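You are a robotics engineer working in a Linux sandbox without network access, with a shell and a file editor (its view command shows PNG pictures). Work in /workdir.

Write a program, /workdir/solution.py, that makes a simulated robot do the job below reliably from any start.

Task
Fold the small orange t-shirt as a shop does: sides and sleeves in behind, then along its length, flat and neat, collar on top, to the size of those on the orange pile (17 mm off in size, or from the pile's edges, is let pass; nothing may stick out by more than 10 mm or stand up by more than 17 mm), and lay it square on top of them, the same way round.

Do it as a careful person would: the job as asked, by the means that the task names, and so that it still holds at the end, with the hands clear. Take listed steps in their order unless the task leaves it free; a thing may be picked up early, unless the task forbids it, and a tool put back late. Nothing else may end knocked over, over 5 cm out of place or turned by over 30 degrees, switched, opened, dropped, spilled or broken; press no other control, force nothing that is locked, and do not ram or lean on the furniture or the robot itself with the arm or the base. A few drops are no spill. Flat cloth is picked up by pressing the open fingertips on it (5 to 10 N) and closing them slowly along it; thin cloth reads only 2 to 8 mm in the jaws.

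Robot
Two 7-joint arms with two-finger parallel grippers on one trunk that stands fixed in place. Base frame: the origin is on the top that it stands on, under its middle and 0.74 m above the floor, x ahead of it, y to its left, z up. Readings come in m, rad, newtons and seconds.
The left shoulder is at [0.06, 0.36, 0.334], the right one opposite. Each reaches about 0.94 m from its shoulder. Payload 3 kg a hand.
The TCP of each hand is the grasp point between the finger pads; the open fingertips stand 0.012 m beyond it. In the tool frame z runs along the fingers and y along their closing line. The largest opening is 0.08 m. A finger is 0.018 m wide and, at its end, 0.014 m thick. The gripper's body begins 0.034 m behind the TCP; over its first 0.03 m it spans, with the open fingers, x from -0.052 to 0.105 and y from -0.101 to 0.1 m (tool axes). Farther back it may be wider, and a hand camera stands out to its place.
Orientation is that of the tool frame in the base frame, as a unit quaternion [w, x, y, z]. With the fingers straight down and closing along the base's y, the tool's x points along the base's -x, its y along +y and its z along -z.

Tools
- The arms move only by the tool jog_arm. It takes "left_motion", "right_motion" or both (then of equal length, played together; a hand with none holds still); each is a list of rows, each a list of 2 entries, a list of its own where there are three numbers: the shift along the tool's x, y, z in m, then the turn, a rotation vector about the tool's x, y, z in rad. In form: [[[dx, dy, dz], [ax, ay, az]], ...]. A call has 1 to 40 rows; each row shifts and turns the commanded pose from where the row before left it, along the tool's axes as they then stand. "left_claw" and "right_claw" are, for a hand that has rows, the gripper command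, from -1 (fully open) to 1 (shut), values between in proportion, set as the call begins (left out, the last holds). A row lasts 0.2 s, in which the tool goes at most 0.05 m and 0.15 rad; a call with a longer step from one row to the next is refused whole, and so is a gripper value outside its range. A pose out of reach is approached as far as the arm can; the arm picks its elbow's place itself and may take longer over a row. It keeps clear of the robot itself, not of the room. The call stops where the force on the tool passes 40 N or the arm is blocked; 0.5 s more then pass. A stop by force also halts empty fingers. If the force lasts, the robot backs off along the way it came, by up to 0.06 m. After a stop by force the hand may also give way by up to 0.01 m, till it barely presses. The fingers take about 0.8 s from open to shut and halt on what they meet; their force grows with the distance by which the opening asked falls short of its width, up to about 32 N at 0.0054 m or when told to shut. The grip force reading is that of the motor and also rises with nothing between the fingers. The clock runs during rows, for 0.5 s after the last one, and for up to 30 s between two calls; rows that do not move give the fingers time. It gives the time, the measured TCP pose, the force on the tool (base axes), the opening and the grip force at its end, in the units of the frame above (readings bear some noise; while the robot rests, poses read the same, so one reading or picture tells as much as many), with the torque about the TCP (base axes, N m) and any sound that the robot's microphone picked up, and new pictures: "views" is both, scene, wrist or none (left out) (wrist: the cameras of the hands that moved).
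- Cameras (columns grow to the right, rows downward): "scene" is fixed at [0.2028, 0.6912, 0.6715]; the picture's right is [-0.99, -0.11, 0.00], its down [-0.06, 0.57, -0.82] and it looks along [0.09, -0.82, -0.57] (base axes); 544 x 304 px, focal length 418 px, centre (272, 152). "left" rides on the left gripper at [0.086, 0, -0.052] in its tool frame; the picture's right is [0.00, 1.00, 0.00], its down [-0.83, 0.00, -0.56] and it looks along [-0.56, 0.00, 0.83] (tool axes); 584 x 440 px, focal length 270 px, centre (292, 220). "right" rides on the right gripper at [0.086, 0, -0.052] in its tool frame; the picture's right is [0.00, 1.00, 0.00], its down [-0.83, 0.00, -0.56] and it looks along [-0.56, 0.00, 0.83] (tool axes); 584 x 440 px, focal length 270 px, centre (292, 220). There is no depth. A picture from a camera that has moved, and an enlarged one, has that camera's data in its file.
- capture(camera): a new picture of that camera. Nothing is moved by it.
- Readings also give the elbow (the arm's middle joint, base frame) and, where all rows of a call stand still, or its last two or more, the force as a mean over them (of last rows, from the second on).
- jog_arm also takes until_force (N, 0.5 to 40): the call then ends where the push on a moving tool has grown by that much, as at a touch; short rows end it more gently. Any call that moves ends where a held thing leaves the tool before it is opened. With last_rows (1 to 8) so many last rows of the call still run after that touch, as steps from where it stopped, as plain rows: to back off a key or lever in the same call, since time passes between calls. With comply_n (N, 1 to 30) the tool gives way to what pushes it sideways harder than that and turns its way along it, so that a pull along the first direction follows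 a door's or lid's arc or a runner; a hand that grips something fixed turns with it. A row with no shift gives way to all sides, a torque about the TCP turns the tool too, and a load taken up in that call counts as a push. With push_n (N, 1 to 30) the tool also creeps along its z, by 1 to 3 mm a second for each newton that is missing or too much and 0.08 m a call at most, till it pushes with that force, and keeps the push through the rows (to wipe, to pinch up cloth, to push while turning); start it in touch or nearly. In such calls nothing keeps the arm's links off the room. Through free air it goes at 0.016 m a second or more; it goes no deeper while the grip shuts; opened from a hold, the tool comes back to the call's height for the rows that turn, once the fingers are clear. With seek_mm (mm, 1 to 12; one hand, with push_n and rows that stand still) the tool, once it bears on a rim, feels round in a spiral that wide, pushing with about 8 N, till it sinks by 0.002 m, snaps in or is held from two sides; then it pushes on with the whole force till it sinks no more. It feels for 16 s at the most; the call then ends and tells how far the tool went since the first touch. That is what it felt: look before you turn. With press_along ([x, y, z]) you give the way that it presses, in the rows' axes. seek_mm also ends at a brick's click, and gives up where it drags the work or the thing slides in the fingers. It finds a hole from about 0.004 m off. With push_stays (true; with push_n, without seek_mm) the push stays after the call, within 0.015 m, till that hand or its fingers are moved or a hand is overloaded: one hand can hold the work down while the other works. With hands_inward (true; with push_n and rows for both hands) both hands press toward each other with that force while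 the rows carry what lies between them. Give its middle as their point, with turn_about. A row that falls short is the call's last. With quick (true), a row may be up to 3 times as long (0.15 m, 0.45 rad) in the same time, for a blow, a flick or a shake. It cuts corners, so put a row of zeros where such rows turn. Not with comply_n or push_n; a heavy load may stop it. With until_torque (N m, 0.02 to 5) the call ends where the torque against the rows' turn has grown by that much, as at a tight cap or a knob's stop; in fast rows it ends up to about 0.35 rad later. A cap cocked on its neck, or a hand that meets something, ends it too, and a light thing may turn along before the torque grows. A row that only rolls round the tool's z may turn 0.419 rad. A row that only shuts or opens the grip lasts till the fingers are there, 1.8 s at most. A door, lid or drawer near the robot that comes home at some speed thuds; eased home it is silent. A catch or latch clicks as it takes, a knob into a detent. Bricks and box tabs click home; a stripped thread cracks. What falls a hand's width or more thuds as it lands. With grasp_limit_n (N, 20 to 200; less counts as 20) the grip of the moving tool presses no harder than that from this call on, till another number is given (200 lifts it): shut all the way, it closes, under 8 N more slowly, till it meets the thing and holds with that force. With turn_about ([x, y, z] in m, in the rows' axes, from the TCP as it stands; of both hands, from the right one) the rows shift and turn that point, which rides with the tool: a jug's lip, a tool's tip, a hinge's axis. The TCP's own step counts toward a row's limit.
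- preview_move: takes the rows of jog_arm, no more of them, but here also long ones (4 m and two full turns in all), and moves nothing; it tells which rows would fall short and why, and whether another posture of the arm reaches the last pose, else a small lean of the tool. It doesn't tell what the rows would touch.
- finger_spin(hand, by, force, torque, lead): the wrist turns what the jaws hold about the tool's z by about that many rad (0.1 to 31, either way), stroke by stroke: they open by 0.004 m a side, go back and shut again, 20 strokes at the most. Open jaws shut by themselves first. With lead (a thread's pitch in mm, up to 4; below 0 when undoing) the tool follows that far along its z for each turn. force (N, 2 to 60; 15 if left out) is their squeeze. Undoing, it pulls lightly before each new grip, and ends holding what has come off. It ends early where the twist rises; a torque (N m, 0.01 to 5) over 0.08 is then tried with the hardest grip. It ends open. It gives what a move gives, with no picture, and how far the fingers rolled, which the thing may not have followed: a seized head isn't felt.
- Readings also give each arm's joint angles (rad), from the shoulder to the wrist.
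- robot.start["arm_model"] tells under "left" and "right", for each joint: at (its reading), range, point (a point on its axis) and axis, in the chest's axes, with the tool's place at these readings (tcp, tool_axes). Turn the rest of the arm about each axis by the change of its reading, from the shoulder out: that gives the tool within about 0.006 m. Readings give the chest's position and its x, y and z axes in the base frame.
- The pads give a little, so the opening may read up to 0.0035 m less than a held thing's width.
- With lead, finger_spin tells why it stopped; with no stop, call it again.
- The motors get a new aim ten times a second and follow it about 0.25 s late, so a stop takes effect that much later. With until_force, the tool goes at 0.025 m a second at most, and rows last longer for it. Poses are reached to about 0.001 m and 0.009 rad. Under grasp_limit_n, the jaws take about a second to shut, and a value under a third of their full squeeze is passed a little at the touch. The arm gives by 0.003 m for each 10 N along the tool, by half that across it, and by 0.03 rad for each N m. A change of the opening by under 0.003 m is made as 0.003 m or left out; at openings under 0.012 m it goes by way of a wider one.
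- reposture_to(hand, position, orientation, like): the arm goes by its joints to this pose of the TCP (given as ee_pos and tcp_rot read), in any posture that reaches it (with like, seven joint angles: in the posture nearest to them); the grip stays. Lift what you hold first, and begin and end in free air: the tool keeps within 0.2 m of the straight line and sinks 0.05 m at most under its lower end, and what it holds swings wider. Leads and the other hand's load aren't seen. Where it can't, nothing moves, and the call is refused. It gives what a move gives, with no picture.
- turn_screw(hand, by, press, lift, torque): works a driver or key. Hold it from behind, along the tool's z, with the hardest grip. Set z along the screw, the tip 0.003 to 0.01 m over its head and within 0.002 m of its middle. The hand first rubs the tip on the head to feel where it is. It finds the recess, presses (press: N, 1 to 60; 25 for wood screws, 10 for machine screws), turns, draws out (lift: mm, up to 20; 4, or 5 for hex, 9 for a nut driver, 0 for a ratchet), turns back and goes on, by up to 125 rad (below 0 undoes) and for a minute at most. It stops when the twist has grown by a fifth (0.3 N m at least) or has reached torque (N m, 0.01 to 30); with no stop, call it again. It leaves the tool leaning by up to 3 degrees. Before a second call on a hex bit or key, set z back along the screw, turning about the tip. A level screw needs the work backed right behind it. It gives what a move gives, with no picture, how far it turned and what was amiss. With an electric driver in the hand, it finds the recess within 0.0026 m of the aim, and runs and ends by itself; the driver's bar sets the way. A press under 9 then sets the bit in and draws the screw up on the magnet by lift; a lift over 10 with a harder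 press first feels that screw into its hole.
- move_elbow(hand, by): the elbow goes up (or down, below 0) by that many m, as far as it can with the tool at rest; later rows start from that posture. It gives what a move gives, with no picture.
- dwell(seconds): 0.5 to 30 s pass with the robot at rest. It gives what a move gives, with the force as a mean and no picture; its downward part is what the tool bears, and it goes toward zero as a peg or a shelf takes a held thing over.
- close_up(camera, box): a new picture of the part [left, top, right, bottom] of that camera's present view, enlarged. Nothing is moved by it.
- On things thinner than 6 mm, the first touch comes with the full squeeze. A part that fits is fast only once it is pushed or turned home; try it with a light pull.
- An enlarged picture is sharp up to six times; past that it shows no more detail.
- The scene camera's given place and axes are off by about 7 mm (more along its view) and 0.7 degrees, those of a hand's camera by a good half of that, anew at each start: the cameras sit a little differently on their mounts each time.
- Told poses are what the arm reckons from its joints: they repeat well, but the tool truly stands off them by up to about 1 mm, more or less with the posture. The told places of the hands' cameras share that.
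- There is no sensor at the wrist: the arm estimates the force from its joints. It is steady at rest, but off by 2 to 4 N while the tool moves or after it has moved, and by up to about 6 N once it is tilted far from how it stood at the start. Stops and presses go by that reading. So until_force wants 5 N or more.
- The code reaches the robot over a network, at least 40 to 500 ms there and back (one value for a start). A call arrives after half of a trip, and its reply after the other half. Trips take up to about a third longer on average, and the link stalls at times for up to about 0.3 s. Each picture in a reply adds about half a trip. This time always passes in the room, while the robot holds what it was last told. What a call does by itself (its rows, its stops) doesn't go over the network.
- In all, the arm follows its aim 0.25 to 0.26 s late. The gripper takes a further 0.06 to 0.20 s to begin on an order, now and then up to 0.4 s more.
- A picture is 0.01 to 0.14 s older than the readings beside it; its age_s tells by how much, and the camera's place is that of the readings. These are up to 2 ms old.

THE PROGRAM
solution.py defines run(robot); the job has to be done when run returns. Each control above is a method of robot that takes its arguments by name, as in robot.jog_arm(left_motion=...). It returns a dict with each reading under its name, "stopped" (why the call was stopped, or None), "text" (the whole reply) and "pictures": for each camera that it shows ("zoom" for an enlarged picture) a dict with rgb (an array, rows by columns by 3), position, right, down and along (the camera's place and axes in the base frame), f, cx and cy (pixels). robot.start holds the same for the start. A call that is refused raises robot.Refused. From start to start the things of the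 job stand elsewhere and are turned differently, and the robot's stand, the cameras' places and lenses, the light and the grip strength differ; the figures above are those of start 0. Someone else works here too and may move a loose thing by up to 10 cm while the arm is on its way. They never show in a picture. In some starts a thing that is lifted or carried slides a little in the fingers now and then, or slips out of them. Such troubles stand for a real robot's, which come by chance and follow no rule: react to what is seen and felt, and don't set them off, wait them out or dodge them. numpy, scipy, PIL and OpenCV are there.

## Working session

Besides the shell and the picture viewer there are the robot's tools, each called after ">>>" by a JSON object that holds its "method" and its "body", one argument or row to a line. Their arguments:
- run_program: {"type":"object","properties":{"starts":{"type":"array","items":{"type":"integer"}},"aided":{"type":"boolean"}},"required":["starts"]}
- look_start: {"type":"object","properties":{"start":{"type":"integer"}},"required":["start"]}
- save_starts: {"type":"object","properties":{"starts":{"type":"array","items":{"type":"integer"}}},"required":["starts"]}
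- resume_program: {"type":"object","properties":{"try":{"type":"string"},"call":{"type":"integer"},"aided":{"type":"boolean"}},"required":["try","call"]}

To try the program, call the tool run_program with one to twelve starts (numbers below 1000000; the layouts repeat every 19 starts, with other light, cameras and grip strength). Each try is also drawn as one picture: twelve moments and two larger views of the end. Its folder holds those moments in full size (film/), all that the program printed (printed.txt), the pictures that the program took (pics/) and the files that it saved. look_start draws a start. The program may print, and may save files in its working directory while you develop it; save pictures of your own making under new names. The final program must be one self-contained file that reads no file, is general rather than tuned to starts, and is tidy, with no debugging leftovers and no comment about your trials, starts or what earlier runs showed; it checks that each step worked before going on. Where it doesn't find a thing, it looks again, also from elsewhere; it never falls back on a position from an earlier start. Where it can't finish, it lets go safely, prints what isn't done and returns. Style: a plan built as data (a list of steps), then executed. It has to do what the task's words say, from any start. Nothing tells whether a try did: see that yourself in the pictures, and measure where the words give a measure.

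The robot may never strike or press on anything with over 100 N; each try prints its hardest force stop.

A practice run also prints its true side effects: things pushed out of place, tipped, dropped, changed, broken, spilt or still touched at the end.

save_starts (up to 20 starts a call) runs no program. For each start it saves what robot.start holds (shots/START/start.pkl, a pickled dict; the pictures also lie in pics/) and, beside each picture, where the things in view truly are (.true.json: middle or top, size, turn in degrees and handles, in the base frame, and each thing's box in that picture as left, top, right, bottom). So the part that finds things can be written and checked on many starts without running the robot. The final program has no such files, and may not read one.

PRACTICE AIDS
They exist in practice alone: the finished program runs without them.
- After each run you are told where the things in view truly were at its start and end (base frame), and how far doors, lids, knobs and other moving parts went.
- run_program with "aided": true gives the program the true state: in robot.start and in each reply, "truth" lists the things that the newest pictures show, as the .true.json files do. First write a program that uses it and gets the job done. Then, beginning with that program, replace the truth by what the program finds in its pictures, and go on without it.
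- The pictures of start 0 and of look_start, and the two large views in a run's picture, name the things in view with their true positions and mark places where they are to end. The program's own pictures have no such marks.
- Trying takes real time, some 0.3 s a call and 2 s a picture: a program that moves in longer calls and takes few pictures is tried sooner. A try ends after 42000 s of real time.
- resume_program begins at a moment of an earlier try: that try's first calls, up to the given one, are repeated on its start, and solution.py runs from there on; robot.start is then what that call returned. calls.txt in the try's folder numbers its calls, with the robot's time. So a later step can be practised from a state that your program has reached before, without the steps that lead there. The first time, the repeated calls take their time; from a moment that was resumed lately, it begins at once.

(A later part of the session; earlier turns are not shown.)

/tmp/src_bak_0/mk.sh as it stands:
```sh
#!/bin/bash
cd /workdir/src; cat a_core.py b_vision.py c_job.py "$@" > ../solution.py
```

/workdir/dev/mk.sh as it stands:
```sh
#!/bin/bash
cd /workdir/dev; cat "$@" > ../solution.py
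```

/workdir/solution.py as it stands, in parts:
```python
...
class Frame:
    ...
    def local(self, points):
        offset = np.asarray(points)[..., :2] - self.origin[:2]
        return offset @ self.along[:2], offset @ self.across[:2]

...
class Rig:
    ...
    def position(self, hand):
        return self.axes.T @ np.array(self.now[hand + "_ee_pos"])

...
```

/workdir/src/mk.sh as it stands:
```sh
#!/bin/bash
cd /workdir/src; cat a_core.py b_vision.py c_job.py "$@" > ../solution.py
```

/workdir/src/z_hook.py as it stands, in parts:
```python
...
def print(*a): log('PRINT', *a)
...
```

View /tmp/v.png

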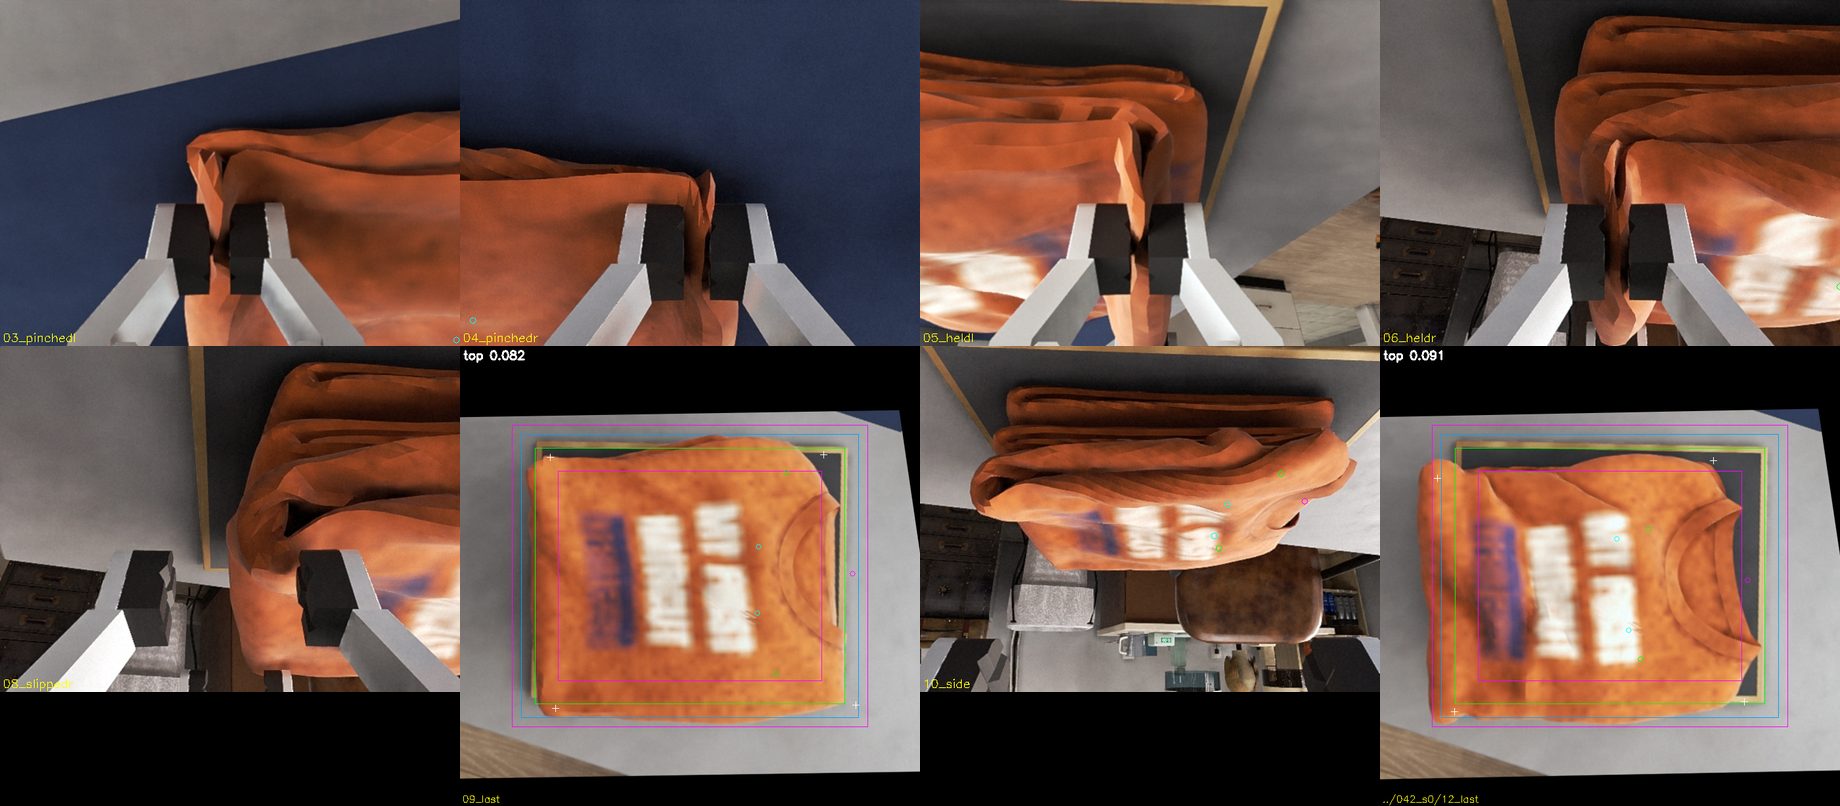

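```bash
cd /workdir; cat dev/mock.py; cat dev/tab.py | head -30; python3 - <<'E'
import json,glob,numpy as np
c,s=np.cos(np.pi/4),np.sin(np.pi/4)
for k in range(19):
    f=glob.glob(f'/workdir/shots/{k}/pics/*.true.json')
    got={}
    for g in f:
        t=json.load(open(g)); t=t['things'] if isinstance(t,dict) else t
        for x in t:
            if x['name']=='shirt board': got=x
    if got:
        x,y=got['centre'][:2]; print(k, round(c*x+s*y,3), round(-s*x+c*y,3), got['yaw']+45)
    else: print(k,'-')
E
```

```text
import sys,os,pickle,numpy as np,cv2
from scipy.spatial.transform import Rotation as Rot
G={}; exec(open('/workdir/solution.py').read(),G); globals().update({k:G[k] for k in 'Arm point heading turn UP Frame level HANDS'.split()})
sys.path.insert(0,'/workdir/dev'); from tab import TAB
os.makedirs('/tmp/mock',exist_ok=True); os.chdir('/tmp/mock')
AX=turn(UP,45)
MAT={0:(-0.044,-0.311),1:(-0.005,-0.305),2:(0.099,-0.416),3:(0.106,-0.464),5:(0.109,-0.455),7:(0.055,-0.302),9:(0.058,-0.404),15:(0.107,-0.306),17:(0,-0.417),18:(-0.092,-0.36),11:(0.115,-0.356)}
def segd(a,b,c,d):
    u=np.linspace(0,1,12)[:,None]; return np.linalg.norm((a+u*(b-a))[:,None]-(c+u*(d-c))[None],axis=-1).min()
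class Robot:
    class Refused(Exception): pass
    def __init__(s,k):
        s.start=pickle.load(open(f'/workdir/shots/{k}/start.pkl','rb')); s.k=k; s.t=0
        s.arm={h:Arm(s.start['arm_model'][h],np.array(s.start['chest position'])) for h in HANDS}
        s.q={h:np.array(s.start[h+'_joint angles']) for h in HANDS}; s.w={h:0.08 for h in HANDS}; s.pile=Frame(AX.T@level(TAB[k][1]),TAB[k][2]+45); s.worst={}
    def reply(s,stopped=None):
        r=dict(stopped=stopped,text='',time_s=s.t)
        for h in HANDS:
            p,R,_,_=s.arm[h].forward(s.q[h]); r.update({h+'_ee_pos':p,h+'_tcp_rot':np.roll(Rot.from_matrix(R).as_quat(),1),h+'_grip_width':s.w[h],h+'_wrist_force':[0,0,0]})
        return r
    def check(s):
        L={}; m={}
        for h in HANDS:
            p,R,P,_=s.arm[h].forward(s.q[h]); L[h]=[P[0],P[3],P[4],P[6],p-0.05*R[:,2]]
            m[h[0]+'lim']=np.minimum(s.q[h]-s.arm[h].low,s.arm[h].high-s.q[h]).min()
            m[h[0]+'pole']=min(segd(a,b,point(0,0,0),point(0,0,0.9)) for a,b in zip(L[h],L[h][1:]))-0.1
        m['arms']=min(segd(a,b,c,d) for a,b in zip(L['left'],L['left'][1:]) for c,d in zip(L['right'],L['right'][1:]))-0.14
        for k,v in m.items():
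            if v<0.02:
                key=(G['DBG']['step'],k)
                if v<s.worst.get(key,(9,))[0]:
                    h='left' if k[0]=='l' else 'right'; s.worst[key]=(round(float(v),3),G['DBG']['calls'],(AX.T@s.arm[h].forward(s.q[h])[0]).round(2).tolist(),s.q[h].round(2).tolist())
    def jog_arm(s,**a):
        hs=[h for h in HANDS if h+'_motion' in a]; cmd={h:s.arm[h].forward(s.q[h])[:2] for h in hs}; p0=AX.T@s.arm['left'].forward(s.q['left'])[0]
        assert len({len(a[h+'_motion']) for h in hs})==1 and len(a[hs[0]+'_motion'])<=40
        for i in range(len(a[hs[0]+'_motion']) if a.get('until_force')!=5 else 5):
            for h in hs:
                d,r=a[h+'_motion'][i]; assert np.linalg.norm(d)<=0.05 and np.linalg.norm(r)<=0.15
                p,R=cmd[h]; p=p+R@d; R=R@Rot.from_rotvec(r).as_matrix(); cmd[h]=p,R
                for j in range(4):
                    p1,R1,P,A=s.arm[h].forward(s.q[h]); J=np.vstack([np.cross(A,p1-P).T,A.T]); e=np.r_[p-p1,Rot.from_matrix(R@R1.T).as_rotvec()]
                    s.q[h]=s.q[h]+J.T@np.linalg.solve(J@J.T+1e-5*np.eye(6),e)
            s.check(); s.t+=0.2
        for h in hs:
            if h+'_claw' in a: assert -1<=a[h+'_claw']<=1; s.w[h]=max(0.003,0.04*(1-a[h+'_claw']))
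        p1=AX.T@s.arm['left'].forward(s.q['left'])[0]
        if G['DBG']['step'] in('make_room','return_board','fetch_board') and p0[2]<0.02 and p1[2]<0.02 and np.linalg.norm(p1-p0)>0.03:
            d=level(p1-p0); s.pile=Frame(s.pile.origin+d*(1-0.031/np.linalg.norm(d)),s.pile.angle)
        s.t+=0.7; return s.reply('touch' if a.get('until_force')==5 else None)
    def reposture_to(s,hand,position,orientation,like=None):
        if like is None: print('  no IK',G['DBG']['step'],hand,AX.T@position); raise s.Refused('x')
        q0=s.q[hand]
        for u in np.linspace(0,1,8): s.q[hand]=q0+u*(np.array(like)-q0); s.check()
        s.t+=4; return s.reply()
    def capture(s,camera): return s.close_up('left',[0,0,584,440])
    def close_up(s,camera,box):
        p,R,_,_=s.arm[camera].forward(s.q[camera]); z=584/(box[2]-box[0])
        pic=dict(position=p+R@[0.086,0,-0.052],right=R@[0,1,0],down=R@[-0.8265,0,-0.563],along=R@[-0.563,0,0.8265],f=270*z,cx=(292-box[0])*z,cy=(220-box[1])*z,rgb=np.full((int((box[3]-box[1])*z),584,3),150,np.uint8))
        P=G['Picture'](pic,AX)
        def poly(pts,c): cv2.fillPoly(pic['rgb'],[np.round(P.pixels(np.array(pts))).astype(np.int32)],c)
        def rect(F,a0,a1,l0,l1,z,c): poly([F.at(a0,l0,z),F.at(a0,l1,z),F.at(a1,l1,z),F.at(a1,l0,z)],c)
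        mx,my=MAT[s.k]; F=Frame(point(mx,my),0); O=(215,100,45)
        rect(F,0,0.6,0.042,0.2,0,(150,120,95)); rect(F,0,0.444,-0.354,0,0,(45,60,110))
        rect(s.pile,-0.14,0.14,-0.115,0.115,0.006,(50,50,50)); rect(s.pile,-0.112,0.112,-0.093,0.093,0.032,O); rect(s.pile,-0.064,0.014,-0.05,0.05,0.046,(240,240,240))
        st=G['DBG']['step']; job=G.get('JOB')
        if st in('pick_up','bring_into_reach'):
            c=AX.T@level(TAB[s.k][0])
            if st=='pick_up' and c[0]<0.185: c=point(0.215,-0.16)
            F=Frame(c,-140); poly([F.at(*x) for x in((0.115,0.045),(0.08,0.045),(0,0.1),(-0.09,0),(0,-0.1),(0.095,-0.047),(0.115,-0.047))],O)
        if st=='take_hem_corner': F=Frame(point(0.38,-0.13),215); poly([F.at(*x) for x in((0,0),(0.15,0.06),(0.35,0),(0.15,-0.06))],O)
        if st=='take_opposite_corner': F=Frame(point(0.19,-0.26),35); poly([F.at(*x) for x in((0,0),(0.15,0.06),(0.3,0),(0.15,-0.06))],O)
        if st=='take_other_sleeve': poly([point(0.24,-0.15),point(0.45,-0.06),point(0.45,-0.35),point(0.3,-0.33)],O)
        if st in('take_fold_line','check_flat'): poly([job.site.at(*x) for x in((0,0.093),(0,-0.15),(0.24,-0.15),(0.225,-0.21),(0.315,-0.25),(0.38,-0.15),(0.425,-0.05),(0.425,0.05),(0.40,0.093))],O)
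        if st=='fold_hem_up': rect(job.strip_site,0,0.425,-0.092,0.092,0.01,O)
        if st in('lay_on_pile','turn_packet'): rect(job.packet,0,0.24,-0.092,0.092,0.018,O)
        if st=='square_up' and not getattr(s,'nudged',0): s.nudged=1; rect(Frame(s.pile.at(0.015,0.015),s.pile.angle+6),-0.112,0.112,-0.093,0.093,0.06,O)
        s.t+=0.5; return {**s.reply(),'pictures':{'zoom':pic}}
_i=G['Job'].__init__
def init(self,r): _i(self,r); G['JOB']=self
G['Job'].__init__=init
for k in map(int,sys.argv[1:]):
    if os.path.exists('log.txt'): os.remove('log.txt')
    r=Robot(k); G['run'](r); print(k,'t=%.0f'%r.t); [print('   ',*x) for x in r.worst.items()]; sys.stdout.flush(); os.system('grep PRINT log.txt | grep -v folded')
TAB=[([0.178, 0.033], [0.441, 0.303], 55.0), ([0.265, 0.038], [0.524, 0.274], 50.0), ([0.333, 0.108], [0.664, 0.365], 22.0), ([0.41, 0.063], [0.586, 0.225], 36.0), ([0.325, 0.08], [0.545, 0.306], 68.0), ([0.418, 0.038], [0.725, 0.3], 64.0), ([0.281, 0.017], [0.557, 0.267], 57.0), ([0.294, 0.146], [0.53, 0.407], 26.0), ([0.315, 0.054], [0.489, 0.226], 54.0), ([0.322, 0.066], [0.583, 0.307], 73.0), ([0.467, 0.026], [0.586, 0.249], 36.0), ([0.405, 0.122], [0.627, 0.384], 59.0), ([0.2, 0.043], [0.481, 0.309], 54.0), ([0.351, 0.061], [0.565, 0.166], 43.0), ([0.248, 0.156], [0.503, 0.289], 59.0), ([0.289, 0.151], [0.554, 0.421], 65.0), ([0.389, 0.03], [0.638, 0.24], 44.0), ([0.276, 0.008], [0.617, 0.247], 27.0), ([0.213, -0.051], [0.415, 0.191], 56.0)]
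0 0.526 -0.098 100.0
1 0.564 -0.177 95.0
2 0.728 -0.211 67.0
3 0.573 -0.255 81.0
4 0.602 -0.169 113.0
5 0.725 -0.301 109.0
6 0.583 -0.205 102.0
7 0.663 -0.087 71.0
8 0.506 -0.186 99.0
9 0.629 -0.195 118.0
10 0.59 -0.238 81.0
11 0.715 -0.172 104.0
12 0.559 -0.122 99.0
13 0.517 -0.282 88.0
14 0.56 -0.151 104.0
15 0.689 -0.094 110.0
16 0.621 -0.281 89.0
17 0.611 -0.262 72.0
18 0.429 -0.158 101.0
```

```bash
cd /workdir; src/mk.sh; cat > dev/e15.py <<'E'
import glob,pickle,numpy as np
G={}; exec(open('/workdir/solution.py').read(),G)
seen={}
for f in sorted(glob.glob('/workdir/runs/0[1-4]*/*.pkl')):
    if not any(k in f for k in('make_room','fetch_board')): continue
    d=pickle.load(open(f,'rb')); t=d.get('truth')
    if not t or 'axes' not in d: continue
    t=t['things'] if isinstance(t,dict) else t
    ps=sorted([x for x in t if x['name'].startswith('folded')],key=lambda x:x['centre'][2])
    if len(ps)<2: continue
    k=f.split('/')[-2].split('_')[1]
    if seen.get(k,0)>=2: continue
    P=G['Picture'](d['pic'],d['axes'])
    if abs(P.position[2]-0.34)>0.02: continue
    p=G['find_pile'](P)
    if p is None: print(f,'none'); continue
    seen[k]=seen.get(k,0)+1
    F=G['Frame'](d['axes'].T@np.array(ps[1]['centre']),ps[1]['yaw']+45)
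    print(f[14:],np.round(F.local(p.frame.origin),3),round(p.frame.angle-F.angle,1),np.round(p[1:3],3),'lower',np.round(F.local(d['axes'].T@np.array(ps[0]['centre'])),3),ps[0]['yaw']-ps[1]['yaw'],ps[1]['size'])
E
python3 dev/e15.py
```

```text
022_start0/03_make_room.pkl [-0.007  0.001] -0.2 [0.226 0.188] lower [ 0.013 -0.01 ] -3.0 [0.189, 0.229, 0.021]
022_start0/04_make_room.pkl [-0.007  0.001] 0.0 [0.226 0.188] lower [ 0.013 -0.009] -3.0 [0.189, 0.229, 0.021]
022_start18/03_make_room.pkl [-0.003  0.002] 0.9 [0.226 0.185] lower [ 0.012 -0.01 ] -3.0 [0.189, 0.229, 0.021]
022_start18/04_make_room.pkl [-0.004  0.002] 0.0 [0.223 0.186] lower [ 0.013 -0.009] -2.0 [0.189, 0.229, 0.021]
022_start3/04_make_room.pkl [-0.005  0.003] 1.4 [0.231 0.19 ] lower [0.011 0.002] -2.0 [0.189, 0.229, 0.021]
022_start3/05_make_room.pkl [-0.006  0.004] 0.7 [0.229 0.191] lower [0.01  0.002] -3.0 [0.189, 0.229, 0.021]
031_start15/24_fetch_board.pkl [0.001 0.   ] 0.8 [0.225 0.185] lower [ 0.011 -0.005] -3.0 [0.189, 0.229, 0.021]
031_start15/25_fetch_board.pkl [0.    0.001] 2.0 [0.224 0.185] lower [ 0.009 -0.004] -3.0 [0.189, 0.229, 0.021]
```

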